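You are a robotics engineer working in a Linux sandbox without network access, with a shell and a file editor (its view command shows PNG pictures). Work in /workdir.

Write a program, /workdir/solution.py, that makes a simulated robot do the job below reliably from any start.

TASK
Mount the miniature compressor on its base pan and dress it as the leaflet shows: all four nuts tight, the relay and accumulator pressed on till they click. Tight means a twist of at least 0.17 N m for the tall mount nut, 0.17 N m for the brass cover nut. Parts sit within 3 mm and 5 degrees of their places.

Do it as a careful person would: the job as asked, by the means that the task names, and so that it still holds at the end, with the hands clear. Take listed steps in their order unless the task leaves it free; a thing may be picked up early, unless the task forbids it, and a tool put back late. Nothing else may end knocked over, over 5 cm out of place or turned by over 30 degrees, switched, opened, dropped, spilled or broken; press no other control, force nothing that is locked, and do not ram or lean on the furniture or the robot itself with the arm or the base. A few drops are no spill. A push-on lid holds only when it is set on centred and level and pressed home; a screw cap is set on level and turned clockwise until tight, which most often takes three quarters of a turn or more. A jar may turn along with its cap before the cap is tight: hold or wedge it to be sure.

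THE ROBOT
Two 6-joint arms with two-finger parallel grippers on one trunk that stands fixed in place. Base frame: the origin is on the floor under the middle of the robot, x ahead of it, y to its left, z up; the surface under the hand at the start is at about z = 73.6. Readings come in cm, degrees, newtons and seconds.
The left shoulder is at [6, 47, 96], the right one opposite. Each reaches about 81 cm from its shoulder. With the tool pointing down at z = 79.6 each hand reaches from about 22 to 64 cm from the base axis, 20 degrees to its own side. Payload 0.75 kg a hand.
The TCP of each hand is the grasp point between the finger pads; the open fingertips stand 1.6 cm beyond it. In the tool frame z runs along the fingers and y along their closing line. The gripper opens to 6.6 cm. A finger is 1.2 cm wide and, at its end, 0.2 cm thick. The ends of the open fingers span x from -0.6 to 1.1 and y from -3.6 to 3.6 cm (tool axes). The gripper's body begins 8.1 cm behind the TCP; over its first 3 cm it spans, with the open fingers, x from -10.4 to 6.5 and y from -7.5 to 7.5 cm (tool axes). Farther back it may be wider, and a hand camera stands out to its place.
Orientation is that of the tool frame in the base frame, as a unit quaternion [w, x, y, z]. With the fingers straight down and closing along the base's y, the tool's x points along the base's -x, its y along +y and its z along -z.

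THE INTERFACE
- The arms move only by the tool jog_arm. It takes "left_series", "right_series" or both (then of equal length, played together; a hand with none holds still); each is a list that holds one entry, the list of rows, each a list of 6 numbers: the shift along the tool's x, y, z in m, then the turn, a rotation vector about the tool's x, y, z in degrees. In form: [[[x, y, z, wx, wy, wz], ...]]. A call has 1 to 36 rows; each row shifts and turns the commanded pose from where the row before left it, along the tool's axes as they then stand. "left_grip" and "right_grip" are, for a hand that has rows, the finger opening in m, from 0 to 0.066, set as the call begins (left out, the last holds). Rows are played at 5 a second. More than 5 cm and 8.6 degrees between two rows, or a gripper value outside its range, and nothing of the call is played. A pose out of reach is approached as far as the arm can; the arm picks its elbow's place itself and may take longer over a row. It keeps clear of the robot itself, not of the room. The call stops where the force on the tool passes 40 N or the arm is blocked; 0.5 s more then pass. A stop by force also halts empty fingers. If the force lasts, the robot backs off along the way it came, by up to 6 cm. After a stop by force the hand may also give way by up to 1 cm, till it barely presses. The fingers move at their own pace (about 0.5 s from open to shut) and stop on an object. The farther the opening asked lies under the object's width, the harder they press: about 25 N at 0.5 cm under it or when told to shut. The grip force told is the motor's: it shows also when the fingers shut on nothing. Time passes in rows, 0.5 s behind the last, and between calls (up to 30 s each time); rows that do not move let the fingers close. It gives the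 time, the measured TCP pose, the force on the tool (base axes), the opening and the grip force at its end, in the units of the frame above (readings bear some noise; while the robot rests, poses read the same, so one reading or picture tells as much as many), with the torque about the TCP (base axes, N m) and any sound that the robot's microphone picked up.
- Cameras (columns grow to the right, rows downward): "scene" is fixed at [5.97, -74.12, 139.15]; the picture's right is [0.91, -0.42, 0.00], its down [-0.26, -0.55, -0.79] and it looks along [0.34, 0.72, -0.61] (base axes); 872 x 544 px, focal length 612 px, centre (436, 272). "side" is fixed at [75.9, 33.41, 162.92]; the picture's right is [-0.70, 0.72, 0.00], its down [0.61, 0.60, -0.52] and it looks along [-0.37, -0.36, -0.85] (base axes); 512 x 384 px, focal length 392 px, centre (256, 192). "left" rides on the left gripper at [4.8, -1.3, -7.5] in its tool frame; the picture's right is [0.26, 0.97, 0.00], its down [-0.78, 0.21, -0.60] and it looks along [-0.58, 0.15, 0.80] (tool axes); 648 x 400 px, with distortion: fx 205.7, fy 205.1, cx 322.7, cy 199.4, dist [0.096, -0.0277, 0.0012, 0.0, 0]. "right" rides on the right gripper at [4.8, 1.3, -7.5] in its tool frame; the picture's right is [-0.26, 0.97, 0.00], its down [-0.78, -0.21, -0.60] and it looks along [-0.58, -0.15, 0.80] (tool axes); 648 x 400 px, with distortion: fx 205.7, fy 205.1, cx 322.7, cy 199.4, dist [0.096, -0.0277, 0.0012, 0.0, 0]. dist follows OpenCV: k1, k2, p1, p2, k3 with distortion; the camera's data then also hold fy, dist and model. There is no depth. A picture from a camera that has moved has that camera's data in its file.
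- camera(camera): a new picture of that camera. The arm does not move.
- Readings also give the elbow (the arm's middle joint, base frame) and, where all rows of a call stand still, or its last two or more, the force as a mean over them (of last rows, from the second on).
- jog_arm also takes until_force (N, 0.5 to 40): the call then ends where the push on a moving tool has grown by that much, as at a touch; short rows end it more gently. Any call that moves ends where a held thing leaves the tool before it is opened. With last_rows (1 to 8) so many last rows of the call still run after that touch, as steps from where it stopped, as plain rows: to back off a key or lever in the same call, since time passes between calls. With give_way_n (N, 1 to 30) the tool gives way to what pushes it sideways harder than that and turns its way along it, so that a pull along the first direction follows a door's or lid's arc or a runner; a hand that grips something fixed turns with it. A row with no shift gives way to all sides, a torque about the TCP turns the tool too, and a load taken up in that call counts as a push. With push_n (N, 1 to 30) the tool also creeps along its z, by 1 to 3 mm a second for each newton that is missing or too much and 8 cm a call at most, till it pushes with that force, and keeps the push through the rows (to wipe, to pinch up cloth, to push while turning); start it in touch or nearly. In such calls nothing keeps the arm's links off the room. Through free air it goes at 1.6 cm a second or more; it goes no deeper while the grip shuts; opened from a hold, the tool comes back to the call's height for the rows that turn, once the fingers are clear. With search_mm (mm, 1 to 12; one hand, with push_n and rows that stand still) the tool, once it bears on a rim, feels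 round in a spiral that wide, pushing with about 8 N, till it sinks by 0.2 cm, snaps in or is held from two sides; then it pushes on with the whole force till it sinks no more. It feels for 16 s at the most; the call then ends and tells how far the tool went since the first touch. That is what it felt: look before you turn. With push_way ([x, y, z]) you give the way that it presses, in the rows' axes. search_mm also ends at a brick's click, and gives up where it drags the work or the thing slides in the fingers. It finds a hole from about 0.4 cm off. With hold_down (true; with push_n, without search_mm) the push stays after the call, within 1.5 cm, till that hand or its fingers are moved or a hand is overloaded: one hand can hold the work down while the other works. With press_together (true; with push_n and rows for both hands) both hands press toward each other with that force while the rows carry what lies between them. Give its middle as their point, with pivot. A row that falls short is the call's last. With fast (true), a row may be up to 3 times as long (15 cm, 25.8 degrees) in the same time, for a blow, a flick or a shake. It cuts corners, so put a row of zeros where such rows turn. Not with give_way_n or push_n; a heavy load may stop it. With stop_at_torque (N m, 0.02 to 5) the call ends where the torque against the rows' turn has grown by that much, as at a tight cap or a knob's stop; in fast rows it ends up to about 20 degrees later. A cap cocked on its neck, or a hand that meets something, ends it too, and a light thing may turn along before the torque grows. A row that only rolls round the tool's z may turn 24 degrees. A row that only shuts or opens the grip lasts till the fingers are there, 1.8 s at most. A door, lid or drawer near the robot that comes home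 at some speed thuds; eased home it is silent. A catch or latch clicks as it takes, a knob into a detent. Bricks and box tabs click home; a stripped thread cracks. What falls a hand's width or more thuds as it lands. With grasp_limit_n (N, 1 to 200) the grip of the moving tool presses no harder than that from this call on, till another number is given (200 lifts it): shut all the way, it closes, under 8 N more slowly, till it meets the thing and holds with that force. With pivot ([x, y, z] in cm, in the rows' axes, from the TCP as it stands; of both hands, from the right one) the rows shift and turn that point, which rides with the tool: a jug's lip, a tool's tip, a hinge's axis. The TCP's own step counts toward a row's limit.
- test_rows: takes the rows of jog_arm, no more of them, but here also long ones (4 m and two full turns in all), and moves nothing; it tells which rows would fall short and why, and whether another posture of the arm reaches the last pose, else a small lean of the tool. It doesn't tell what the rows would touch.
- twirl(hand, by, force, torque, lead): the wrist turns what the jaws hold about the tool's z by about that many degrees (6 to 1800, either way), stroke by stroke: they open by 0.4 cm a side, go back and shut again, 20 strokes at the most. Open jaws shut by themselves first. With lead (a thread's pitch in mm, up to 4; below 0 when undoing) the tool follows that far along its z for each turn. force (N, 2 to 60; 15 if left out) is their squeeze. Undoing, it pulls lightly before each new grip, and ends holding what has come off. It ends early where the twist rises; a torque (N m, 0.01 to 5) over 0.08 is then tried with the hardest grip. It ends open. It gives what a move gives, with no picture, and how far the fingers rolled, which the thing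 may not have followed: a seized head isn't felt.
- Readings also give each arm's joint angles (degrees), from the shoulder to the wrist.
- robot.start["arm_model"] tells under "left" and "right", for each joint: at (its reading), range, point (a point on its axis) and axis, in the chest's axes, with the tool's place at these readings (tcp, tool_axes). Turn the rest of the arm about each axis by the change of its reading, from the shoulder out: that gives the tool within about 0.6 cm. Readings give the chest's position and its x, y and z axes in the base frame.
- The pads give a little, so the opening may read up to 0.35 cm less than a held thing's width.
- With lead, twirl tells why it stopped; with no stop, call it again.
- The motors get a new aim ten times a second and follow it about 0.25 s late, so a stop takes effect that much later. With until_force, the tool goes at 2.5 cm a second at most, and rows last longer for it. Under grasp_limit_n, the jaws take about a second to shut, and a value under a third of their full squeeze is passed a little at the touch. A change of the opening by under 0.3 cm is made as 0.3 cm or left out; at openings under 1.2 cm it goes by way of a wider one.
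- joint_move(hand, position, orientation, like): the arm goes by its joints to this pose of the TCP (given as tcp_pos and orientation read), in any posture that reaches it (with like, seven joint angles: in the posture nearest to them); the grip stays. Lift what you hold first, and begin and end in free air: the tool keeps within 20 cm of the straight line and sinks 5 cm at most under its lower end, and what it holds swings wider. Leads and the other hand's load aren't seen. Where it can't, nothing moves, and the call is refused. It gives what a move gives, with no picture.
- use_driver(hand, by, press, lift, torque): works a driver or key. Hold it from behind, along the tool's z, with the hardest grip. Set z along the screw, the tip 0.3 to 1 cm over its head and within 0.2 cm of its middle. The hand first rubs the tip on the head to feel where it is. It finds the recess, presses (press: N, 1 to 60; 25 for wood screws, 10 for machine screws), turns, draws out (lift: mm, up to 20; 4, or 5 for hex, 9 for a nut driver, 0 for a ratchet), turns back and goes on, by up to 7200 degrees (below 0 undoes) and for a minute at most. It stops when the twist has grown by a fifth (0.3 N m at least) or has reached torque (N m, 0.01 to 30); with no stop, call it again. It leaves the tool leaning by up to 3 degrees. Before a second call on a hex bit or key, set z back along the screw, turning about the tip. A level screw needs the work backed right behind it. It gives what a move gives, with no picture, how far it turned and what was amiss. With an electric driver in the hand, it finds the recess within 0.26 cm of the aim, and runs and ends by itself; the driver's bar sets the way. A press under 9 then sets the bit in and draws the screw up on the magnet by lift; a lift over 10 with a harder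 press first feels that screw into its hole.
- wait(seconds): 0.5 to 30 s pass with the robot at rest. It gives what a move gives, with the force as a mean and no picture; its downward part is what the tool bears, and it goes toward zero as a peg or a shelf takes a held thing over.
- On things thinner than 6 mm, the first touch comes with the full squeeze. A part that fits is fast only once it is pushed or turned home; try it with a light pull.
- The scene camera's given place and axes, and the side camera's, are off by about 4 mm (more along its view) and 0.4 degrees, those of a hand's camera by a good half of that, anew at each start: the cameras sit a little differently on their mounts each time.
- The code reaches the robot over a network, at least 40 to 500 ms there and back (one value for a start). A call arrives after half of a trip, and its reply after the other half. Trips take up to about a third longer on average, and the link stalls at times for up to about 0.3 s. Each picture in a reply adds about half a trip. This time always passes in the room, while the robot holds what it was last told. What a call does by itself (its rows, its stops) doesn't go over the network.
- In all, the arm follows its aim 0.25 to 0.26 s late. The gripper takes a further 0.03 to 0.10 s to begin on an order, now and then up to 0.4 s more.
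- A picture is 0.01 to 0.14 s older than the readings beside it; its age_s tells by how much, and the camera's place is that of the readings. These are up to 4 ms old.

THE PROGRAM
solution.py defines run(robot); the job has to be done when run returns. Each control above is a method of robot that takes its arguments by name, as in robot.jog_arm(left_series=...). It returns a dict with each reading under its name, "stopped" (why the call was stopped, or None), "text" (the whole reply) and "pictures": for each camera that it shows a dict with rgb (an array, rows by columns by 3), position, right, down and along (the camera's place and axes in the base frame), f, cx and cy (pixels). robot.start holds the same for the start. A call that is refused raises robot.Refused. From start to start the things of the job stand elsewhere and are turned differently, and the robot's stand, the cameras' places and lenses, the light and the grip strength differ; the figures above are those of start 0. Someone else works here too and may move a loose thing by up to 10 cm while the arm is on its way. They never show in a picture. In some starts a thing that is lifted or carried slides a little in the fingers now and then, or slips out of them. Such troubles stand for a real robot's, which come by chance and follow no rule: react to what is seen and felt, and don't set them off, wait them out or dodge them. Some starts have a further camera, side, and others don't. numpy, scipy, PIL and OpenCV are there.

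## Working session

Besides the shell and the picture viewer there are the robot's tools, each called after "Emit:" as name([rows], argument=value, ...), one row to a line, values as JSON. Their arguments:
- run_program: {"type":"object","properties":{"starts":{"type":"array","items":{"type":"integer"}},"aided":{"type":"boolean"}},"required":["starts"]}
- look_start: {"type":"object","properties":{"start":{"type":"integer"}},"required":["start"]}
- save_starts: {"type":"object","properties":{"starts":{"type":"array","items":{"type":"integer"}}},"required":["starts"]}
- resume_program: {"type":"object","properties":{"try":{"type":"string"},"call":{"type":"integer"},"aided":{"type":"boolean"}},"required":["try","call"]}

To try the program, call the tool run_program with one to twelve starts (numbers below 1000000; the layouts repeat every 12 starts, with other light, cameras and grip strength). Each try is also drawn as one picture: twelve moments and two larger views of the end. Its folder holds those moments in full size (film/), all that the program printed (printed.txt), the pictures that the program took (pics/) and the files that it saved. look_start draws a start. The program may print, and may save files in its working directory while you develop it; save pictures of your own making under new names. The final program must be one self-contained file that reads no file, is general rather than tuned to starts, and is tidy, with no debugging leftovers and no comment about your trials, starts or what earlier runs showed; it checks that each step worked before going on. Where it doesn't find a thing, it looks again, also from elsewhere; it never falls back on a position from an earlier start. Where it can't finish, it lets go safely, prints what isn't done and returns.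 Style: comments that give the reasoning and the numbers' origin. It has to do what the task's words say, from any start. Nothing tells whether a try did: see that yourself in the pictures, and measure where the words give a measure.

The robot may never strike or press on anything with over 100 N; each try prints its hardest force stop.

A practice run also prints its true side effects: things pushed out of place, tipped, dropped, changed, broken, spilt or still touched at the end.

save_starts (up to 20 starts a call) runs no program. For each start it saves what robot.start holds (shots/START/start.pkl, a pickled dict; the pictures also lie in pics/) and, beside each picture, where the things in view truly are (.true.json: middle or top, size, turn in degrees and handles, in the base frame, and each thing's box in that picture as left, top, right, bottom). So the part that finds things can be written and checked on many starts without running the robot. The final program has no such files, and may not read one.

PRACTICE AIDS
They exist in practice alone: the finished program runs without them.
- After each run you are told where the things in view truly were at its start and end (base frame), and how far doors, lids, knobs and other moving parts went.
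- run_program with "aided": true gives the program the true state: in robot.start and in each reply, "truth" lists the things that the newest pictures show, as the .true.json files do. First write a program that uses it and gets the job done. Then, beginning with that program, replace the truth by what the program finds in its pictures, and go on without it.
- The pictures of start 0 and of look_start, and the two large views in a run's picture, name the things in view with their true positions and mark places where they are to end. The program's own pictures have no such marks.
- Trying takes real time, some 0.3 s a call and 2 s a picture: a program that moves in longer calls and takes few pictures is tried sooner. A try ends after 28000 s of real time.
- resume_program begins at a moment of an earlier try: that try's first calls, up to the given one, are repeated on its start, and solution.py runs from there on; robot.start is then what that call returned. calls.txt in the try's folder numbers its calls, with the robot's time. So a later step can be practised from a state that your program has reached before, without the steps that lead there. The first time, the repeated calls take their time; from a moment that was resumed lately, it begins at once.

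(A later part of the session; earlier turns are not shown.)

```bash
cd /workdir && ./lg 026_start7 459 560 | cut -c1-230
```

```text
# 459 j r 18 998.80 [33.67, -51.9, 109.47] F [0.5, 0.1, -2.6] w 3.19 0.10 
# 460 j l 24 1004.40 [41.07, 15.76, 80.2] F [0.9, -1.5, 2.8] w 3.61 0.10 
# 461 j l 4 {'left_grip': 0.066} 1006.10 [41.05, 15.76, 80.18] F [1.3, -1.2, 1.8] w 6.61 0.10 
# 463 j l 11 1009.50 [42.77, 13.21, 80.71] F [-4.5, 3.8, 0.8] w 6.61 0.00 
# 465 j l 36 1017.80 [40.83, 15.08, 84.2] F [2.6, -1.8, -3.7] w 6.61 0.10 
# 466 j l 6 1019.80 [40.55, 17.3, 81.99] F [0.6, -1.1, 3.2] w 6.61 0.00 
# 468 j l 36 1028.30 [34.9, 12.65, 81.23] F [-2.1, 3.1, 2.1] w 6.61 0.00 
# 469 j l 11 1031.30 [38.01, 12.92, 80.26] F [-2.0, 0.5, 1.7] w 6.61 0.00 
INSPECT tall nut [41.11 13.42 76.87] [0.11 0.03 0.18] 2.62 0.45 46.90 snap56 TRUE [40.4, 13.7, 76.8] y-144 t0
LEG tall nut [41.11 13.42 76.87] left [-0.17 0. -0.98] stop [36.73 -4.41 76.77] [ 0. -0. 1.] cpu 57.80
# 471 j l 4 {'left_grip': 0.039} 1035.70 [37.95, 12.91, 80.23] F [-1.1, 1.8, 1.6] w 3.92 0.00 
# 472 j l 24 1041.30 [40.55, 14.23, 83.01] F [-3.4, 2.7, -0.1] w 3.92 0.00 
 refit tall nut [-0.13 0.01 -0. ] [ 0.02 -0. -0. ] 0.51 71 snap57
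# 474 j l 5 1043.40 [40.56, 14.13, 81.13] F [1.1, -1.2, 1.2] w 3.92 0.10 
# 475 j l 1 1044.40 [40.44, 14.27, 80.87] F [-1.1, 1.9, 0.7] w 3.92 0.00 
# 476 j l 7 1046.50 [40.57, 14.05, 78.93] F [-3.4, 3.2, 2.0] w 3.92 0.00 
# 477 j l 3 1047.90 [40.59, 13.98, 78.76] F [-3.4, 3.0, 2.2] w 3.92 0.10 
 take miss [ 0.02 -0.04 0.02]
# 478 j l 4 {'grasp_limit_n': 200, 'left_grip': 0.0} 1049.60 [40.71, 13.89, 78.76] F [-4.4, 4.3, 1.9] w 2.38 33.00 
# 479 j l 7 1051.80 [40.78, 13.82, 80.76] F [0.9, -0.5, -4.0] w 2.38 32.70 
 refit tall nut [ 0.07 0. -0.02] [-0.16 -0.15 0.03] 0.52 63 snap58
 hold False [41.14 13.3 78.85] 0.08 TRUE [40.6, 13.6, 78.8] y-145 t0
# 481 j l 13 1055.60 [36.77, -3.84, 80.9] F [-4.4, 7.9, 0.5] w 2.38 33.00 
# 482 j l 5 1057.30 [36.8, -3.91, 79.69] F [0.5, 1.4, 1.2] w 2.38 32.70 
# 483 j l 3 1058.70 [36.7, -3.92, 79.37] F [1.5, -0.7, 1.0] w 2.38 32.90 
 lower 0.57 [-0.02 -0.06 0.65] [ 1.5 -0.7 1. ]
# 484 j l 3 1060.00 [36.71, -3.96, 78.92] F [-4.6, 8.8, -0.7] w 2.38 33.20 
 lower 0.17 [-0.02 -0.1 0.19] [-4.6 8.8 -0.7]
# 485 j l 3 1061.40 [36.71, -3.91, 78.75] F [0.3, -0.1, 9.3] w 2.38 32.90 
 lower -0.23 [-0.02 -0.05 0.03] [ 0.3 -0.1 9.3]
 set down 0.03
# 486 j l 4 1062.90 [36.71, -3.92, 78.74] F [0.2, 0.8, 0.4] w 2.38 32.40 
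# 487 j l 4 {'left_grip': 0.039} 1064.70 [36.68, -3.86, 78.58] F [4.6, -7.0, -1.4] w 3.89 0.20 
# 488 j l 9 1067.20 [36.5, -3.4, 82.72] F [4.4, -6.9, -2.1] w 3.89 0.10 
# 489 j l 26 1073.30 [33.31, 52.1, 109.28] F [4.5, 1.3, 2.1] w 3.89 0.00 
# 490 j r 23 1078.60 [35.17, -8.15, 79.27] F [0.3, 0.6, 1.5] w 3.19 0.10 
# 491 j r 4 {'right_grip': 0.066} 1080.40 [35.14, -8.11, 79.25] F [-0.5, 0.3, 2.5] w 6.58 0.00 
# 493 j r 15 1084.50 [37.52, -5.88, 80.86] F [-2.2, -3.6, 1.4] w 6.58 0.10 
# 495 j r 17 1089.10 [34.3, -1.08, 82.69] F [-0.3, 0.4, 1.4] w 6.58 0.00 
# 497 j r 28 1095.80 [33.95, -4.22, 80.74] F [4.0, 6.1, -2.1] w 6.58 0.00 
INSPECT tall nut [36.7 -4.51 76.82] [-0.01 -0.06 0.02] 2.24 0.48 49.94 snap59 TRUE [36.3, -4.2, 76.8] y-151 t0
LEG tall nut [36.7 -4.51 76.82] right [ 0. 0. -1.] goal [ 56.28 -17.19 81.69] [ 0. -0. 1.] cpu 58.83
# 499 j r 4 {'right_grip': 0.039} 1099.80 [33.94, -4.2, 80.78] F [3.1, 4.8, -2.1] w 3.89 0.00 
# 500 j r 16 1103.80 [36.12, -4.33, 82.52] F [-1.4, -3.9, 1.2] w 3.89 0.10 
 refit tall nut [ 0.04 0.01 -0. ] [-0.01 0.01 0. ] 0.44 66 snap60
# 502 j r 5 1105.90 [36.32, -4.07, 81.04] F [-1.9, -1.8, 0.7] w 3.89 0.10 
# 503 j r 1 1106.90 [36.44, -4.31, 80.92] F [-2.4, -3.5, 1.2] w 3.89 0.10 
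# 504 j r 7 1109.00 [36.29, -4.51, 78.75] F [-0.9, -0.9, 2.2] w 3.89 0.10 
# 505 j r 1 1110.00 [36.29, -4.47, 78.46] F [1.1, 0.7, 2.3] w 3.89 0.00 
# 506 j r 3 1111.30 [36.39, -4.32, 78.74] F [-2.2, -4.2, 1.4] w 3.89 0.00 
 take miss [ 0.06 -0.03 0.06]
# 507 j r 4 {'grasp_limit_n': 200, 'right_grip': 0.0} 1113.10 [36.4, -4.22, 78.75] F [0.5, 0.0, 1.0] w 2.38 33.10 
# 508 j r 7 1115.20 [36.42, -4.15, 80.58] F [2.0, 3.0, -3.2] w 2.38 33.00 
 refit tall nut [ 0.07 -0.01 -0.06] [-0.21 0.66 0. ] 0.51 59 snap61
 hold False [36.83 -4.39 78.7 ] 0.27 TRUE [36.4, -4.1, 78.6] y-151 t0
# 510 j r 36 1123.90 [54.82, -17.45, 87.04] F [10.7, 6.2, -0.2] w 2.38 33.00 
# 511 j r 3 1125.20 [55.77, -16.83, 85.54] F [6.3, 3.1, -1.0] w 2.38 33.20 
 refit tall nut [ 0.01 -0.01 0.01] [-0.39 2.53 0.02] 0.63 61 snap62
 hold False [ 56.14 -17.26 83.6 ] 0.99 TRUE [55.8, -16.8, 83.6] y-28 t1
 refit pan [-0.01 0. -0. ] [-0. -0. 0.] 0.55 74 snap63
# 513 j r 4 1127.20 [55.98, -16.79, 84.96] F [10.7, 5.9, -1.3] w 2.38 33.00 
# 514 j r 1 1128.10 [55.88, -16.83, 84.98] F [10.9, 6.4, -1.1] w 2.38 32.70 
# 515 j r 3 1129.50 [55.75, -16.85, 84.55] F [1.4, 0.7, -1.4] w 2.38 32.80 
# 516 j r 3 1130.80 [55.97, -16.71, 85.18] F [0.1, 0.2, -1.1] w 2.38 33.00 
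# 517 j r 4 1132.60 [55.69, -16.91, 84.62] F [-0.9, -0.1, 0.0] w 2.38 32.70 
# 518 j r 1 1133.50 [55.91, -16.8, 84.88] F [-7.7, -5.4, 0.1] w 2.38 33.20 
 above [0.05 0.01 1.25] TRUE [56.0, -16.7, 82.9] y-28 t0
# 519 j r 3 1134.90 [55.92, -16.79, 84.39] F [-8.0, -3.6, -0.9] w 2.38 33.10 
 lower 0.85 [0.06 0.03 0.76] [-8. -3.6 -0.9]
# 520 j r 3 1136.20 [55.88, -16.78, 84.2] F [3.7, 2.2, 8.6] w 2.38 33.10 
 lower 0.45 [0.03 0.05 0.57] [3.7 2.2 8.6]
 lowered [0.03 0.05 0.57] [3.7 2.2 8.6] TRUE [56.0, -16.7, 82.3] y-28 t0
# 521 j r 2 {'push_n': 9, 'search_mm': 2.5, 'push_way': [-0.002, 0.004, 0.999]} 1153.20 [55.89, -16.81, 84.06] F [4.9, 3.6, 10.3] w 2.41 33.20 | the right tool went since the first touch: [-0.01, -0.02, -0.13]
 searched [0.18 0.09 0.45] [ 4.9 3.6 10.3] TRUE [56.0, -16.7, 82.3] y-26 t0
# 522 j r 4 1154.70 [56.15, -16.54, 84.61] F [-6.1, -4.5, -0.9] w 2.38 32.70 
# 523 j r 26 1160.70 [56.19, -16.39, 84.65] F [-6.5, -4.6, -0.5] w 2.38 32.90 
 turned [0.25 0.45 1.02] [-6.5 -4.6 -0.5] [ 0.09 -0.14 0.02] TRUE [56.3, -16.3, 82.8] y25 t1
# 524 j r 4 1162.20 [56.6, -15.89, 86.14] F [-2.2, -1.6, -1.9] w 2.38 33.60 
 pulled [0.44 0.52 1.5 ] [-2.2 -1.6 -1.9] TRUE [56.7, -15.7, 84.3] y25 t2
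# 525 j r 5 1164.00 [56.37, -15.99, 86.11] F [9.6, 5.6, -0.8] w 2.38 33.00 
 pulled [0.19 0.42 1.47] [ 9.6 5.6 -0.8] TRUE [56.5, -15.9, 84.3] y25 t2
# 526 j r 4 1165.50 [56.28, -16.14, 86.28] F [10.8, 6.5, -2.0] w 2.38 33.10 
 pulled [0.1 0.26 1.64] [10.8 6.5 -2. ] TRUE [56.4, -16.0, 84.5] y25 t1
TROUBLE the tall nut does not take the thread
# 527 joint_move r 0 1166.60 [56.25, -16.53, 85.95] F [4.1, 2.6, -2.1] w 2.38 33.10 
# 528 j r 25 1172.40 [47.49, -33.19, 80.56] F [5.3, 1.4, -3.3] w 2.38 32.60 
# 529 j r 5 1174.20 [47.62, -33.18, 79.35] F [-3.6, -0.8, -0.4] w 2.38 33.60 
# 530 j r 3 1175.50 [47.6, -33.38, 78.88] F [-2.9, -0.8, 0.4] w 2.38 33.60 
 lower 0.35 [ 0.03 -0.17 0.28] [-2.9 -0.8 0.4]
# 531 j r 3 1176.90 [47.8, -33.19, 78.58] F [-1.8, -0.1, 2.6] w 2.38 32.60 
 lower -0.05 [ 0.24 0.03 -0.02] [-1.8 -0.1 2.6]
# 532 j r 3 1178.20 [47.83, -33.19, 78.56] F [-2.3, -0.5, 7.9] w 2.38 32.80 
 lower -0.45 [ 0.27 0.03 -0.04] [-2.3 -0.5 7.9]
 set down -0.04
# 533 j r 4 1179.80 [47.84, -33.19, 78.56] F [3.1, 1.5, 2.8] w 2.38 33.00 
# 534 j r 4 {'right_grip': 0.039} 1182.40 [47.8, -33.2, 78.57] F [-2.1, -0.3, -0.6] w 3.89 0.10 
# 535 j r 9 1184.90 [47.85, -33.24, 82.66] F [0.9, 1.0, -3.0] w 3.89 0.00 
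# 536 j r 8 1187.30 [50.36, -35.91, 82.27] F [-5.0, -1.2, 0.9] w 3.89 0.00 
# 537 j r 4 {'right_grip': 0.066} 1189.50 [50.36, -35.91, 82.27] F [-1.4, -0.6, -0.7] w 6.58 0.10 
# 539 j r 14 1193.40 [50.55, -30.65, 82.27] F [-4.4, -2.0, 0.3] w 6.58 0.00 
# 541 j r 15 1197.50 [45.14, -30.47, 82.41] F [4.4, 2.6, -2.1] w 6.58 0.20 
# 543 j r 36 1205.80 [44.98, -35.39, 82.44] F [5.0, 2.1, -1.8] w 6.58 0.10 
# 544 j r 4 1207.40 [45.01, -35.78, 82.42] F [4.6, 3.3, -1.7] w 6.58 0.00 
INSPECT tall nut [ 48. -33.55 76.56] [ 0.01 0.04 -0.05] 0.71 0.55 51.28 snap64 TRUE [47.8, -33.1, 76.8] y169 t0
LEG tall nut [ 48. -33.55 76.56] right [ 0. 0. -1.] goal [ 56.28 -17.19 81.69] [ 0. -0. 1.] cpu 59.94
# 546 j r 19 1213.00 [42.79, -14.41, 87.04] F [0.2, 0.4, 1.7] w 6.58 0.00 
# 548 j r 17 1217.50 [43.97, -20.41, 85.96] F [3.7, 2.4, -1.2] w 6.58 0.10 
# 550 j r 19 1222.50 [49.82, -19.79, 88.12] F [-3.9, -3.0, 0.6] w 6.58 0.10 
# 552 j r 36 1230.80 [49.08, -11.23, 95.3] F [-6.1, -4.7, -1.6] w 6.58 0.00 
# 553 j r 11 1233.80 [48.41, -10.78, 87.88] F [3.3, 2.8, 2.0] w 6.58 0.20 
 refit pan [0.01 0.02 0. ] [-0.05 -0.25 0.01] 0.63 408 snap65
# 555 j r 4 {'right_grip': 0.039} 1236.00 [48.48, -10.8, 87.88] F [3.2, 2.9, 0.2] w 3.89 0.10 
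# 556 j r 31 1243.00 [47.75, -33.13, 82.66] F [0.2, 0.8, 2.2] w 3.89 0.20 
 refit tall nut [ 0.14 0.01 -0. ] [-0.01 0.02 0. ] 0.57 66 snap66
# 558 j r 5 1245.10 [47.85, -33.13, 80.73] F [-0.1, 0.1, 2.1] w 3.89 0.20 
# 559 j r 7 1247.30 [47.93, -33.11, 78.56] F [0.7, 0.0, 1.7] w 3.89 0.00 
 take miss [-0.03 0.06 0.13]
# 560 j r 4 {'grasp_limit_n': 200, 'right_grip': 0.0} 1249.00 [47.91, -33.12, 78.51] F [-1.1, 0.2, 2.7] w 2.41 32.60 
```

```bash
cd /workdir && ./lg 026_start7 561 625 | cut -c1-200
```

```text
# 561 j r 6 1251.00 [48.05, -33.14, 80.61] F [0.1, 0.5, -3.6] w 2.41 32.80 
 refit tall nut [ 0.02 -0.03 -0.11] [-0.49 2.83 0.01] 0.55 60 snap67
 hold False [ 48.28 -33.59 78.65] 0.34 TRUE [47.9, -33.1, 78.9] y170 t0
# 563 j r 27 1257.60 [56.06, -16.83, 86.82] F [-7.8, -5.1, -0.7] w 2.38 33.00 
 refit tall nut [ 0.06 -0.01 -0.09] [-0.2 3.01 0.02] 0.57 62 snap68
 hold False [ 56.4 -17.19 84.85] 0.65 TRUE [56.2, -16.8, 85.0] y-35 t0
 refit pan [ 0.02 -0. -0. ] [ 0. 0. -0.] 0.59 82 snap69
# 565 j r 6 1259.90 [55.98, -16.83, 84.89] F [0.6, -0.1, 0.3] w 2.38 32.60 
 above [ 0.04 -0.02 1.2 ] TRUE [56.1, -16.7, 83.1] y-35 t0
# 566 j r 3 1261.30 [55.92, -16.85, 84.29] F [0.7, 0.8, 1.1] w 2.38 32.80 
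 lower 0.80 [-0.03 -0.04 0.6 ] [0.7 0.8 1.1]
# 567 j r 3 1262.60 [55.93, -16.75, 84.14] F [-0.3, 0.2, 9.4] w 2.32 33.10 
 lower 0.40 [-0.01 0.06 0.45] [-0.3 0.2 9.4]
 lowered [-0.01 0.06 0.45] [-0.3 0.2 9.4] TRUE [56.0, -16.7, 82.3] y-44 t0
# 568 j r 2 {'push_n': 9, 'search_mm': 2.5, 'push_way': [-0.004, -0.005, 0.999]} 1279.60 [55.88, -16.8, 83.99] F [-0.4, 0.1, 3.2] w 2.32 33.10 | the right tool went since the first touch: [-0.04, -0.0
 searched [0.08 0.13 0.31] [-0.4 0.1 3.2] TRUE [56.0, -16.7, 82.3] y-45 t0
# 569 j r 4 1281.20 [55.92, -16.76, 84.0] F [-3.3, -2.5, 2.2] w 2.32 32.80 
# 570 j r 26 1287.10 [55.9, -16.76, 83.87] F [-4.4, -3.6, 3.8] w 2.32 32.80 
 turned [-0.15 -0.05 0.18] [-4.4 -3.6 3.8] [ 0.21 -0.06 0.02] TRUE [56.0, -16.7, 82.2] y6 t0
# 571 j r 4 1288.70 [55.77, -16.9, 83.88] F [7.2, 2.9, -1.8] w 2.32 33.00 
 pulled [-0.15 -0.15 0. ] [ 7.2 2.9 -1.8] TRUE [55.8, -16.8, 82.2] y6 t0
# 572 j r 6 1290.70 [55.68, -17.0, 83.89] F [5.7, 2.0, -3.4] w 2.32 32.50 
 pulled [-0.25 -0.25 0.01] [ 5.7 2. -3.4] TRUE [55.7, -16.9, 82.2] y6 t0
# 573 j r 7 1292.90 [55.55, -17.03, 84.06] F [-9.7, -6.7, -14.5] w 2.32 33.10 
 pulled [-0.39 -0.29 0.18] [ -9.7 -6.7 -14.5] TRUE [55.6, -17.0, 82.3] y6 t0
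# 574 j r 4 1294.40 [55.57, -17.1, 83.91] F [-4.3, -3.1, -3.5] w 2.32 33.10 
# 575 j r 17 {'right_grip': 0.032} 1299.20 [55.24, -17.02, 83.55] F [5.6, 1.9, 0.3] w 3.22 0.10 
# 576 j r 5 1300.90 [55.42, -16.84, 83.0] F [6.5, 4.0, -1.5] w 3.22 0.00 
# 577 j r 5 1302.70 [55.66, -16.69, 83.41] F [9.7, 6.5, -0.3] w 3.22 0.10 
# 578 j r 4 1304.20 [55.69, -16.69, 83.69] F [10.9, 6.6, -1.5] w 3.22 0.10 
# 579 j r 4 1305.80 [56.07, -16.62, 84.59] F [3.6, 2.8, -0.7] w 3.22 0.10 
# 580 j r 4 1307.30 [55.86, -16.76, 83.83] F [1.5, 0.5, -2.2] w 3.22 0.10 
# 581 j r 4 1308.90 [55.87, -16.77, 84.07] F [-4.4, -3.4, -0.5] w 3.22 0.00 
 stroke 0 [-0.04 -0. 0.04] [-4.4 -3.4 -0.5] TRUE [55.6, -17.0, 82.2] y13 t0
# 582 j r 6 {'grasp_limit_n': 7, 'right_grip': 0.0} 1311.50 [56.08, -17.0, 84.09] F [8.1, 4.4, 3.3] w 2.32 7.30 
# 583 j r 14 {'grasp_limit_n': 7, 'stop_at_torque': 0.08} 1314.00 [56.47, -18.53, 84.07] F [-3.1, -2.0, 3.7] w 1.57 0.70 stopped in row 5 (right hand): the torque grew by the amount asked; the command
 ran -76.67 [0.02 0. 0. ] 1.57 stopped in row 5 (right hand): the torque grew by the amount asked; the commanded pose is now the measured one
# 584 j r 7 {'right_grip': 0.032} 1316.70 [57.08, -18.8, 84.06] F [10.1, 4.3, -3.4] w 3.28 1.80 
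# 585 j r 1 1317.70 [56.15, -17.58, 83.79] F [5.8, 2.6, -0.8] w 3.25 0.10 
# 586 j r 1 1318.60 [55.62, -16.98, 83.76] F [1.8, -1.7, 1.0] w 3.28 0.60 
# 587 j r 1 1319.60 [55.81, -16.92, 83.81] F [-2.1, -3.3, -1.2] w 3.28 1.60 
# 588 j r 1 1320.50 [55.82, -16.92, 83.81] F [-4.3, -6.1, 0.4] w 3.28 1.00 
# 589 j r 1 1321.50 [56.13, -16.78, 83.93] F [-6.3, -7.2, -2.0] w 3.28 2.00 
# 590 j r 1 1322.40 [56.15, -16.77, 83.95] F [3.7, 0.0, 0.6] w 3.28 1.50 
# 591 j r 1 1323.40 [56.02, -16.84, 83.76] F [7.6, 1.2, 0.4] w 3.28 0.90 
# 592 j r 1 1324.30 [55.91, -16.89, 83.76] F [-2.0, -4.4, -3.0] w 3.28 1.30 
# 593 j r 1 1325.30 [55.88, -16.9, 83.87] F [-6.7, -7.2, -1.7] w 3.28 1.50 
# 594 j r 1 1326.30 [55.98, -16.85, 83.78] F [6.1, 1.2, 1.0] w 3.28 1.20 
# 595 j r 4 1327.80 [56.04, -16.81, 84.13] F [-3.6, -6.5, -2.0] w 3.28 1.00 
 stroke 1 [ 0.13 -0.04 0.2 ] [-3.6 -6.5 -2. ] TRUE [55.2, -17.4, 82.2] y36 t0
# 596 j r 6 {'grasp_limit_n': 200, 'right_grip': 0.0} 1330.00 [56.44, -17.4, 84.19] F [-3.4, -6.6, 0.8] w 1.65 33.00 
# 597 j r 4 1331.50 [56.45, -17.41, 84.19] F [-10.0, -8.9, -4.5] w 1.65 32.40 
# 598 j r 4 {'right_grip': 0.032} 1333.30 [56.28, -16.67, 84.14] F [7.6, 1.7, 2.2] w 3.28 1.20 
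# 599 j r 8 1335.60 [55.54, -14.88, 87.78] F [6.0, 3.9, -1.9] w 3.25 0.00 
TROUBLE the tall nut does not get tight
# 600 joint_move r 0 1336.70 [55.8, -15.01, 88.52] F [10.3, 7.5, -0.1] w 3.25 0.00 
# 601 j r 13 1340.00 [56.66, -17.84, 90.55] F [7.1, 4.4, -0.1] w 3.25 0.00 
# 602 j r 4 {'right_grip': 0.066} 1342.60 [56.67, -17.82, 90.56] F [1.8, 2.1, -0.3] w 6.61 0.00 
# 604 j r 15 1346.80 [53.45, -22.25, 87.97] F [4.6, 2.5, -0.6] w 6.61 0.10 
# 606 j r 13 1350.50 [55.45, -18.46, 92.16] F [-4.8, -2.6, -0.9] w 6.61 0.00 
# 608 j r 15 1354.60 [56.54, -20.02, 91.7] F [-8.8, -4.5, -1.0] w 6.61 0.10 
INSPECT tall nut [ 55.78 -17.98 77.93] [-0.49 -0.82 -3.8 ] 165.21 0.26 0.65 snap70 TRUE [55.2, -17.4, 82.2] y51 t0
# 610 j r 25 1361.00 [33.16, -51.69, 109.29] F [4.7, -1.1, 0.6] w 6.61 0.10 
# 611 j l 16 {'left_grip': 0.066} 1364.90 [35.5, 33.6, 103.64] F [0.0, -0.3, 3.7] w 6.58 0.10 
# 613 j l 17 {'left_grip': 0.066} 1369.50 [42.78, 31.42, 98.27] F [-0.1, 0.5, 2.6] w 6.58 0.10 
# 615 j l 15 {'left_grip': 0.066} 1373.60 [39.35, 21.16, 103.57] F [-3.9, 4.1, -3.1] w 6.58 0.10 
# 617 j l 14 {'left_grip': 0.066} 1377.50 [38.43, 6.78, 98.89] F [4.1, -4.9, 1.3] w 6.58 0.10 
# 619 j l 16 {'left_grip': 0.066} 1382.00 [34.66, 10.98, 105.46] F [-4.7, 6.3, -2.4] w 6.58 0.00 
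# 621 j l 11 {'left_grip': 0.066} 1385.30 [39.42, 13.57, 97.84] F [4.3, -6.3, 0.2] w 6.58 0.10 
# 623 j l 15 {'left_grip': 0.066} 1389.40 [39.9, 23.59, 100.43] F [5.6, -3.1, 0.6] w 6.58 0.00 
# 625 j l 13 {'left_grip': 0.066} 1393.20 [41.14, 9.58, 103.93] F [2.9, -4.9, 0.7] w 6.58 0.00 
```

```bash
cd /workdir && grep -l twirl dev/*.py; grep -l twirl runs/*/calls.txt; for r in $(grep -l twirl runs/*/log.txt); do echo $r; grep -n -A3 twirl $r | cut -c1-420 | head -30; done
```

```text
runs/016_start7/calls.txt
runs/016_start7/log.txt
163:     # 358 twirl r 0 {'by': 360, 'force': 15, 'torque': 0.22, 'lead': 1.0} 703.40 [43.89, -20.12, 82.12] F [3.2, 2.1, -0.9] w 6.55 0.10  fingers rolled: 201.0 | strokes: 4
164-tw [-0.47 -0.23 -0.97] [ 34.57  33.85  87.34   2.07  61.32 153.95]
165-  refit tall nut [-0.01 -0.01  0.58] [-0.12  0.11  0.  ] 0.66 74 snap21
166:     # 360 twirl r 0 {'by': 360, 'force': 15, 'torque': 0.22, 'lead': 1.0} 778.40 [43.97, -20.13, 82.19] F [-0.9, -0.1, 1.0] w 6.61 0.00  fingers rolled: 1.0 | strokes: 2
167-tw [-0.37 -0.22 -0.9 ] [ 34.4   33.    88.73   2.39  59.27 175.46]
168-  refit tall nut [-0.04  0.05  0.6 ] [-0.13  0.17 -0.  ] 0.62 73 snap22
169:     # 362 twirl r 0 {'by': 360, 'force': 15, 'torque': 0.22, 'lead': 1.0} 847.30 [44.25, -19.97, 86.2] F [-2.0, -0.6, 5.2] w 6.55 0.10 the force on the tool changed by as much as was asked; the commanded pose is now the measured one stopped: the force on the tool changed by as much as was asked; the commanded pose is now the measured one | fingers rolled: 32.0 | strokes: 2
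170-tw [-0.1  -0.09  3.1 ] [34.45 30.48 84.54  2.04 67.01 55.52]
171-  refit tall nut [ 0.12 -0.02  0.38] [ 0.03 -0.02 -0.  ] 0.67 68 snap23
172:     # 364 twirl r 0 {'by': 360, 'force': 15, 'torque': 0.22, 'lead': 1.0} 852.90 [44.23, -20.09, 86.2] F [-0.1, -0.3, 0.1] w 0.00 5.10 the jaws are shut, and hold nothing fingers rolled: 0.0 | strokes: 0 | stopped: the jaws are shut, and hold nothing
173-tw [-0.13 -0.22  3.1 ] [34.34 30.53 84.46  2.04 67.36 55.88]
174-  refit tall nut [0.08 0.03 0.5 ] [-0.17 -0.13 -0.  ] 0.74 46 snap24
```

```bash
cd /workdir && cat dev/xlib.py; for f in e6 e7 e8; do echo "== $f"; cat dev/$f.py; done | cut -c1-220
```

```text
def begin(robot,path):
    global LOG; LOG=open('log.txt','w')
    return restore('/workdir/runs/'+path,robot)
def hover(J,part,parent,seat,entry,most_lean=25,slack=1.0):
    goal=Stance(part.kind,parent.T@seat,Space(J.room,[part]),J.arms,rise=entry+3,most_lean=most_lean,slack=slack)
    a=J.fetch(part,goal); tool=goal.best_tool(a,a.hold)[1]
    J.travel(a,shifted(tool,UP*(entry+3)))
    v=a.look(); J.check_hold(a,v); parent.T=J.refit(parent,[v],[.04,.04,.02,.05,.05,.2]).T
    T=parent.T@seat; P=tool@a.hold
    if part.kind is not COMPRESSOR: T=pose(swing(P[:3,2],T[:3,2])@P[:3,:3],T[:3,3])
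    tool=T@inverse(a.hold); pt=apply(a.hold,part.kind.foot)
    a.glide(shifted(tool,UP*(entry+.5)),0.5); a.settle(shifted(tool,UP*(entry+.45)),pt); log('above',a.miss(tool,pt))
    return a,tool,pt
def near(J,kind,p): return min((t for t in J.room.parts if t.kind is kind),key=lambda t:norm(t.at[:2]-p))
def truth(J,name,p):
    t=[t for t in J.robot.last.get('truth',[]) if name in t['name']]
    if t: t=min(t,key=lambda t:norm(np.array(t['centre'])-p)); return t['centre'],t['yaw'],t['tilt'],{k:v for k,v in t.items() if k not in('name','centre','yaw','tilt','size','box','foot_top_z')}
def roll(a,by,still=0,opening=None,pace=24,**o):
    n=math.ceil(abs(by)/pace)
    if opening is not None: o[a.hand+'_grip']=opening/100
    r=a.note(a.robot.jog_arm(**{a.hand+'_series':[[[0]*6]*still+[[0,0,0,0,0,by/n]]*n]},**o)); a.command[5]+=by*MIRROR[a.hand]
    return r
== e6
OFF={'left':np.array([-0.62,0,0,0.03,0.67,2.85,1.03]),'right':np.array([1.086,0.1,0,-0.124,-2.144,1.109,-2.884])}
def run(robot):
    np.set_printoptions(suppress=True,precision=2,linewidth=200)
    g = Rig(robot)
    def jm(h,T):
        q=ik(h,T)
        if q is None: print('no',T[:3,3]); return False
        q=q-OFF[h]; T=fk(h,q)
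        try: g.r=robot.joint_move(hand=h, position=T[:3,3].tolist(), orientation=R_quat(T[:3,:3]), like=q.tolist())
        except robot.Refused as e: print(e); return False
        g.cmd[h]=T; g.go(h,T,quiet=True); return True
    jm('left',pose(tool_R(-70,35),[28,17,103]))
    for a in range(-120,210,20):
        if jm('right',pose(tool_R(a),[42,-8,95])): g.pic('scene'); g.pic('left'); g.pic('right')
    jm('left',pose(tool_R(-70,55),[28,15,94]))
    for a in range(200,-130,-20):
        if jm('right',pose(tool_R(a),[39,-5,95])): g.pic('left')
    jm('right',pose(tool_R(0),[42,-5,90]))
    for w in (0.066,0.055,0.044,0.033,0.022,0.012,0.0,0.066):
        g.go('right',g.cmd['right'],right_grip=w,quiet=True); g.pic('right'); g.pic('left')
    jm('left',pose(tool_R(-20),[25,40,108]))
    def orbit(h,p,yaws,tilt=0):
        jm(h,pose(g.cmd[h][:3,:3],[*g.cmd[h][:2,3],96]))
        jm(h,pose(tool_R(yaws[0],tilt),[p[0],p[1],96]))
        for a in yaws:
            if jm(h,pose(tool_R(a,tilt),p)): g.pic(h)
    orbit('right',[49.8,-28.6,91],[-100,-40,20,80,140])
    orbit('right',[48.5,-29,90.5],[80,40,0,-40],35)
    orbit('right',[42,-29,84],[0,30,-30],20)
    orbit('right',[45,-9,85],[-20,30,90,150])
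    orbit('right',[44,-9,84],[0,50],30)
    orbit('right',[36,-5,80],[0],35)
    orbit('right',[34,-39.7,82],[-100,-30,40,110,170])
    orbit('right',[42.5,-41.7,79.5],[160,90,10,-80])
    orbit('right',[29.5,-26.8,79.8],[-80,10,100,190])
    orbit('right',[32.5,-15.8,81.5],[190,100,10,-80])
    jm('right',pose(tool_R(0),[32.5,-15.8,100]));jm('right',pose(tool_R(20),[25,-40,108]))
    orbit('left',[60.5,22.2,81],[-110,-70,-25,20,70],3)
    orbit('left',[52.3,26.2,80.5],[90,0,-90,-180])
    orbit('left',[50.3,26.2,80],[0,-50],35)
    orbit('left',[42,15.4,80],[-10,-60],35)
    orbit('left',[35,19.5,80.5],[-20,-80],30)
    orbit('left',[36.7,18.6,81.5],[-80,40])
    orbit('left',[56.5,17,80.5],[-20,-60],25)
    orbit('left',[30.9,3.9,80.5],[-120,-30,60])
    g.save()
== e7
def run(robot):
    g = Rig(robot)
    g.go("left", pose(tool_R(-20), [25,40,108]))
    h="right"
    R=tool_R(90)
    g.go(h, pose(R, [39.6,-4,92]), right_grip=0.04)
    g.go(h, pose(R, [39.4,-4,80]))
    g.go(h, pose(R, [39.4,-4,76.9]),step=0.3)
    g.go(h, g.cmd[h], right_grip=0.0)
    for x in (36,34,32,30,28,26):
        g.go(h, pose(R, [x,-4,77.8]),step=0.3)
    g.go(h, g.meas(h))
    g.go(h, g.meas(h), right_grip=0.04)
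    g.go(h, pose(R, [29,-4,90]))
    g.pic('scene')
== e8
SURVEY=[[25,-10,105,0,80,20],[15,-5,115,22,48,65],[45,19,71,-15,100,124],[45,16,88,20,52,75],[55,28,52,-8,108,45],[58,27,74,-32,88,15],[26,18,79,18,95,-55],[52,14,80,-15,62,-75],[55,10,104,-45,66,-105],[35,-15,122,5,40,-
PARK=np.array([-10,-15,100,0,95,0.])
def run(robot):
    t0=time.time()
    arms=[Arm(robot,h) for h in HANDS]; views=[]; log=[]
    for a in arms: a.restate(PARK)
    for a in arms:
        for q in SURVEY:
            a.restate(np.array(q,float)); a.play([a.command]); views.append(a.look())
        for reach,tilt,yaw in ((44,0,0),(55,0,40),(66,40,0),(50,45,100)):
            s=MIRROR[a.hand]
            T=pose(rot_z(s*(62+yaw))@rot_y(180-tilt),a.chain.shoulder+rot_z(s*62)@[reach,0,2])
            q=a.chain.solve(T)
            if q is None: continue
            a.restate(q); log.append((a.hand,0,a.command,a.q))
            for dz in (-3,-2,-1,-0.4,1,1,2.5,-1,-1,-2):
                Ts=[shifted(T,UP*dz*(i+1)/3) for i in range(3)]; T=Ts[-1]
                a.play([a.chain.solve(t,strict=False) for t in Ts]); log.append((a.hand,dz,a.command,a.q))
        a.restate(PARK)
    t=time.process_time(); spots,n=calibrate(arms,views); print(len(spots),n,round(time.process_time()-t,1),round(t0%10000),round(time.time()-t0))
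    for a in arms: print(a.errors[:6])
    dump_views(views,spots=spots,log=log)
```

```bash
cd /workdir && ls dev/ dev/x* runs | tr '\n' ' '; for r in 017 018 019 020 021 022 023 024 025; do echo "== $r"; grep -c . runs/${r}_start7/log.txt; grep -c stop_at_torque runs/${r}_start7/log.txt; done
```

```text
dev/xlib.py  dev/: ba2.py ba3.py bp0.pkl bp1.pkl bp10.pkl bp11.pkl bp2.pkl bp3.pkl bp4.pkl bp5.pkl bp6.pkl bp7.pkl bp8.pkl bp9.pkl carve.py close0.pkl devlib.py dry.py e1.py e10.py e11.py e12.py e2.py e3.py e4.py e5.py e6.py e7.py e8.py e9.py env.py ff fitkin.py kin.py lag.npy lag.py lay.py main.py meas.py occ.npy plot.py poses.py room0.pkl room1.pkl room10.pkl room11.pkl room2.pkl room3.pkl room4.pkl room5.pkl room6.pkl room7.pkl room8.pkl room9.pkl sfm.py snap stiff.py t1.py t10.py t2.py t3.py t4.py t5.py t6.py t7.py t8.py t9.py tips.py tips2.py tl.py xlib.py  runs: 002_start0 003_start0 003_start12 004_start0 005_start0 006_start0 007_start0 008_start0 009_start0 009_start1 009_start10 009_start11 009_start2 009_start3 009_start4 009_start5 009_start6 009_start7 009_start8 009_start9 010_start0 011_start0 012_start1 012_start5 013_start7 014_start7 015_start7 016_start7 017_start7 018_start7 019_start7 020_start7 021_start7 022_start7 023_start7 024_start7 025_start7 026_start0 026_start1 026_start7 026_start9 == 017
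167
0
== 018
228
0
== 019
6
0
== 020
171
0
== 021
201
0
== 022
47
0
== 023
58
0
== 024
49
0
== 025
127
16
```

```bash
cd /workdir && ./lg 025_start7 | cut -c1-190 | head -75
```

```text
on 20.19 [ 49.45 -15.39 92.23] [-0.7 -0.7 9.3] [-0.04 -0.01 0.03] 2.24 ([48.9, -15.0, 91.2], 29.0, 3)
# 610 j r 10 1222.10 [48.99, -15.09, 92.19] F [-4.1, -2.8, -0.4] w 2.24 32.40 
started 80.70 [ 49.37 -15.46 92.31] [-4.1 -2.8 -0.4] [ 0.02 -0.04 0. ] 2.24 ([48.8, -14.8, 90.9], -30.0, 4)
# 611 j r 3 1223.40 [48.85, -14.95, 92.38] F [-3.8, -3.4, -0.3] w 2.24 32.60 
# 612 j r 4 {'right_grip': 0.033} 1225.60 [48.82, -14.98, 92.38] F [0.7, 0.6, 0.1] w 3.33 0.10 
open 80.83 [ 49.2 -15.35 92.5 ] [0.7 0.6 0.1] [-0.03 0.08 -0.01] 3.33 ([58.3, -15.2, 77.8], -10.0, 88)
# 613 j r 4 1227.20 [48.8, -15.03, 91.95] F [1.0, 0.1, 2.1] w 3.33 0.10 
# 614 j r 1 1228.10 [48.81, -15.02, 91.68] F [-4.7, -2.9, -0.1] w 3.33 0.00 
# 615 j r 1 1229.10 [48.82, -15.03, 91.68] F [-2.9, -0.3, 0.2] w 3.33 0.10 
# 616 j r 1 1230.20 [48.88, -15.16, 91.67] F [-1.7, -1.3, 0.5] w 3.33 0.10 
# 617 j r 1 1231.20 [48.96, -15.1, 91.4] F [1.9, 2.6, 0.9] w 3.33 0.10 
# 618 j r 4 1232.70 [49.0, -15.08, 91.66] F [0.2, 0.3, -2.6] w 3.33 0.00 
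# 619 j r 1 1233.80 [48.92, -15.12, 91.7] F [0.8, 0.9, -1.5] w 3.33 0.10 
centred 80.70 [ 49.3 -15.49 91.82] [ 0.8 0.9 -1.5] [ 0.08 -0.1 0.03] 3.33 ([58.3, -15.2, 77.8], -10.0, 88)
# 620 j r 8 1236.20 [48.91, -15.11, 91.75] F [2.1, 1.5, -1.5] w 3.33 0.10 
back -89.54 [ 49.29 -15.48 91.87] [ 2.1 1.5 -1.5] [0.01 0.01 0.01] 3.33 ([58.3, -15.2, 77.8], -10.0, 88)
# 621 j r 14 {'grasp_limit_n': 7, 'stop_at_torque': 0.1, 'right_grip': 0.0} 1241.70 [48.98, -15.01, 91.91] F [-0.3, 0.1, -2.1] w 0.00 0.10 
0 89.27 [ 49.36 -15.38 92.03] [-0.3 0.1 -2.1] [ 0. -0.08 0.02] 0.00 ([58.3, -15.2, 77.8], -10.0, 88)
# 622 j r 11 {'right_grip': 0.033} 1245.00 [49.09, -15.1, 91.89] F [5.4, 3.7, -0.3] w 3.30 0.00 
back -89.86 [ 49.47 -15.47 92.01] [ 5.4 3.7 -0.3] [-0.05 0. -0.01] 3.30 ([58.3, -15.2, 77.8], -10.0, 88)
# 623 j r 14 {'grasp_limit_n': 7, 'stop_at_torque': 0.1, 'right_grip': 0.0} 1250.50 [48.98, -15.05, 91.9] F [0.8, 1.1, -0.8] w 0.00 5.90 
1 89.82 [ 49.36 -15.42 92.02] [ 0.8 1.1 -0.8] [-0.02 -0.03 0.01] 0.00 ([58.3, -15.2, 77.8], -10.0, 88)
# 624 j r 11 {'right_grip': 0.033} 1254.10 [49.0, -15.08, 91.86] F [7.3, 5.0, 0.8] w 3.30 0.10 
back -89.81 [ 49.38 -15.45 91.98] [7.3 5. 0.8] [-0.07 0.13 0.04] 3.30 ([58.3, -15.2, 77.8], -10.0, 88)
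# 625 j r 14 {'grasp_limit_n': 7, 'stop_at_torque': 0.1, 'right_grip': 0.0} 1259.50 [49.01, -15.06, 91.81] F [6.0, 5.8, -0.1] w 0.00 5.60 
2 89.73 [ 49.39 -15.43 91.93] [ 6. 5.8 -0.1] [-0.07 0.06 0.01] 0.00 ([58.3, -15.2, 77.8], -10.0, 88)
# 626 j r 11 {'right_grip': 0.033} 1263.10 [49.0, -15.05, 91.78] F [4.9, 4.5, -0.6] w 3.30 0.00 
back -89.54 [ 49.38 -15.42 91.9 ] [ 4.9 4.5 -0.6] [-0.01 0.04 -0.03] 3.30 ([58.3, -15.2, 77.8], -10.0, 88)
# 627 j r 14 {'grasp_limit_n': 7, 'stop_at_torque': 0.1, 'right_grip': 0.0} 1268.60 [49.01, -15.07, 92.01] F [6.6, 4.8, 0.5] w 0.00 6.10 
3 89.40 [ 49.39 -15.44 92.13] [6.6 4.8 0.5] [-0.09 0.11 0.06] 0.00 ([58.3, -15.2, 77.8], -10.0, 88)
# 628 j r 11 {'right_grip': 0.033} 1272.30 [49.04, -15.06, 91.98] F [2.6, 3.0, -1.9] w 3.30 0.10 
back -89.70 [ 49.42 -15.43 92.1 ] [ 2.6 3. -1.9] [ 0. -0.05 -0.01] 3.30 ([58.3, -15.2, 77.8], -10.0, 88)
# 629 j r 14 {'grasp_limit_n': 7, 'stop_at_torque': 0.1, 'right_grip': 0.0} 1277.60 [49.02, -15.11, 91.99] F [2.7, 2.6, -0.7] w 0.06 0.10 
4 89.26 [ 49.4 -15.48 92.11] [ 2.7 2.6 -0.7] [-0.01 -0.02 -0.02] 0.06 ([58.3, -15.2, 77.8], -10.0, 88)
# 630 j r 11 {'right_grip': 0.033} 1281.80 [49.04, -15.13, 91.84] F [4.0, 3.4, -1.0] w 3.25 0.00 
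back -89.99 [ 49.42 -15.5 91.96] [ 4. 3.4 -1. ] [-0.05 0.01 -0.01] 3.25 ([58.3, -15.2, 77.8], -10.0, 88)
# 631 j r 14 {'grasp_limit_n': 7, 'stop_at_torque': 0.1, 'right_grip': 0.0} 1287.10 [49.0, -15.13, 91.94] F [3.0, 2.3, -0.6] w 0.00 12.10 
5 89.48 [ 49.38 -15.5 92.06] [ 3. 2.3 -0.6] [-0.03 0.04 -0.03] 0.00 ([58.3, -15.2, 77.8], -10.0, 88)
# 632 j r 11 {'right_grip': 0.033} 1290.30 [48.93, -15.12, 91.86] F [3.4, 2.9, -0.9] w 3.30 0.10 
back -89.62 [ 49.31 -15.49 91.98] [ 3.4 2.9 -0.9] [-0.06 -0.02 0.05] 3.30 ([58.3, -15.2, 77.8], -10.0, 88)
# 633 j r 14 {'grasp_limit_n': 7, 'stop_at_torque': 0.1, 'right_grip': 0.0} 1295.80 [48.99, -15.1, 92.03] F [4.4, 3.6, 0.9] w 0.00 5.60 
6 89.74 [ 49.37 -15.47 92.15] [4.4 3.6 0.9] [-0.11 0.11 0. ] 0.00 ([58.3, -15.2, 77.8], -10.0, 88)
# 634 j r 11 {'right_grip': 0.033} 1299.90 [49.0, -15.06, 91.99] F [5.8, 5.5, 0.5] w 3.30 0.00 
back -89.51 [ 49.38 -15.43 92.11] [5.8 5.5 0.5] [-0.09 0.1 -0.02] 3.30 ([58.3, -15.2, 77.8], -10.0, 88)
# 635 j r 14 {'grasp_limit_n': 7, 'stop_at_torque': 0.1, 'right_grip': 0.0} 1305.40 [48.99, -15.1, 92.1] F [2.6, 3.4, 0.4] w 0.00 5.60 
7 89.55 [ 49.37 -15.47 92.22] [2.6 3.4 0.4] [-0.1 0.01 0.03] 0.00 ([58.3, -15.2, 77.8], -10.0, 88)
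# 636 j r 11 {'right_grip': 0.033} 1308.50 [48.96, -15.07, 92.1] F [1.2, 0.2, -1.4] w 3.30 0.00 
back -89.65 [ 49.34 -15.44 92.22] [ 1.2 0.2 -1.4] [ 0.04 -0.04 -0.05] 3.30 ([58.3, -15.2, 77.8], -10.0, 88)
# 637 j r 14 {'grasp_limit_n': 7, 'stop_at_torque': 0.1, 'right_grip': 0.0} 1313.70 [49.01, -15.03, 92.16] F [3.8, 2.9, -0.2] w 0.03 0.10 
8 89.50 [ 49.39 -15.4 92.28] [ 3.8 2.9 -0.2] [-0.01 0.07 -0.03] 0.03 ([58.3, -15.2, 77.8], -10.0, 88)
# 638 j r 11 {'right_grip': 0.033} 1316.80 [49.01, -15.05, 92.16] F [0.2, 0.5, -1.0] w 3.33 0.10 
back -89.54 [ 49.39 -15.42 92.28] [ 0.2 0.5 -1. ] [ 0.05 -0.03 0.02] 3.33 ([58.3, -15.2, 77.8], -10.0, 88)
# 639 j r 14 {'grasp_limit_n': 7, 'stop_at_torque': 0.1, 'right_grip': 0.0} 1322.20 [49.01, -15.08, 92.1] F [5.9, 5.5, 0.1] w 0.00 0.90 
9 89.43 [ 49.39 -15.45 92.22] [5.9 5.5 0.1] [-0.06 0.07 -0.01] 0.00 ([58.3, -15.2, 77.8], -10.0, 88)
# 640 j r 11 {'right_grip': 0.033} 1325.30 [48.97, -15.05, 92.08] F [0.5, 1.3, -0.6] w 3.30 0.10 
back -89.56 [ 49.35 -15.42 92.2 ] [ 0.5 1.3 -0.6] [ 0.06 -0.05 0. ] 3.30 ([58.3, -15.2, 77.8], -10.0, 88)
# 641 j r 14 {'grasp_limit_n': 7, 'stop_at_torque': 0.1, 'right_grip': 0.0} 1330.70 [48.96, -15.08, 92.08] F [4.8, 3.5, -0.2] w 0.00 5.80 
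10 89.47 [ 49.34 -15.45 92.2 ] [ 4.8 3.5 -0.2] [-0.08 0.03 0.02] 0.00 ([58.3, -15.2, 77.8], -10.0, 88)
# 642 j r 11 {'right_grip': 0.033} 1334.30 [49.02, -15.09, 92.02] F [6.3, 4.8, 0.8] w 3.30 0.00 
back -89.81 [ 49.4 -15.46 92.14] [6.3 4.8 0.8] [-0.05 0.07 -0.03] 3.30 ([58.3, -15.2, 77.8], -10.0, 88)
# 643 j r 14 {'grasp_limit_n': 7, 'stop_at_torque': 0.1, 'right_grip': 0.0} 1339.70 [48.95, -15.09, 91.96] F [0.1, -0.8, -2.5] w 0.06 0.10 
11 89.74 [ 49.33 -15.46 92.08] [ 0.1 -0.8 -2.5] [ 0.05 -0.1 0.01] 0.06 ([58.3, -15.2, 77.8], -10.0, 88)
# 644 j r 11 {'right_grip': 0.033} 1343.40 [48.96, -15.09, 92.12] F [2.5, 2.7, -0.4] w 3.25 0.10 
back -89.67 [ 49.34 -15.46 92.24] [ 2.5 2.7 -0.4] [-0.01 0. 0. ] 3.25 ([58.3, -15.2, 77.8], -10.0, 88)
# 645 j r 14 {'grasp_limit_n': 7, 'stop_at_torque': 0.1, 'right_grip': 0.0} 1348.50 [48.98, -15.05, 92.05] F [0.2, 0.0, -1.8] w 0.00 0.00 
12 89.58 [ 49.36 -15.42 92.17] [ 0.2 0. -1.8] [ 0.07 -0.11 -0.02] 0.00 ([58.3, -15.2, 77.8], -10.0, 88)
# 646 j r 11 {'right_grip': 0.033} 1351.70 [48.94, -15.06, 92.05] F [4.8, 3.5, -0.1] w 3.30 0.20 
back -89.68 [ 49.32 -15.43 92.17] [ 4.8 3.5 -0.1] [-0.04 0.05 -0.02] 3.30 ([58.3, -15.2, 77.8], -10.0, 88)
# 647 j r 14 {'grasp_limit_n': 7, 'stop_at_torque': 0.1, 'right_grip': 0.0} 1356.90 [48.99, -15.01, 92.03] F [1.1, 0.9, -1.1] w 0.08 0.10 
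13 89.47 [ 49.37 -15.38 92.15] [ 1.1 0.9 -1.1] [ 0.04 -0.08 0.01] 0.08 ([58.3, -15.2, 77.8], -10.0, 88)
# 648 j r 11 {'right_grip': 0.033} 1360.10 [48.98, -15.04, 92.17] F [5.7, 4.7, 0.1] w 3.28 0.00 
back -89.82 [ 49.36 -15.41 92.29] [5.7 4.7 0.1] [-0.12 0.1 -0.01] 3.28 ([58.3, -15.2, 77.8], -10.0, 88)
# 649 j r 14 {'grasp_limit_n': 7, 'stop_at_torque': 0.1, 'right_grip': 0.0} 1365.40 [48.94, -15.07, 92.02] F [5.8, 4.1, -0.7] w 0.00 7.90 
14 89.35 [ 49.32 -15.44 92.14] [ 5.8 4.1 -0.7] [ 0. 0.1 -0.04] 0.00 ([58.3, -15.2, 77.8], -10.0, 88)
# 650 j r 11 {'right_grip': 0.033} 1369.10 [48.98, -15.08, 92.1] F [-0.5, -0.2, -1.0] w 3.30 0.10 
```

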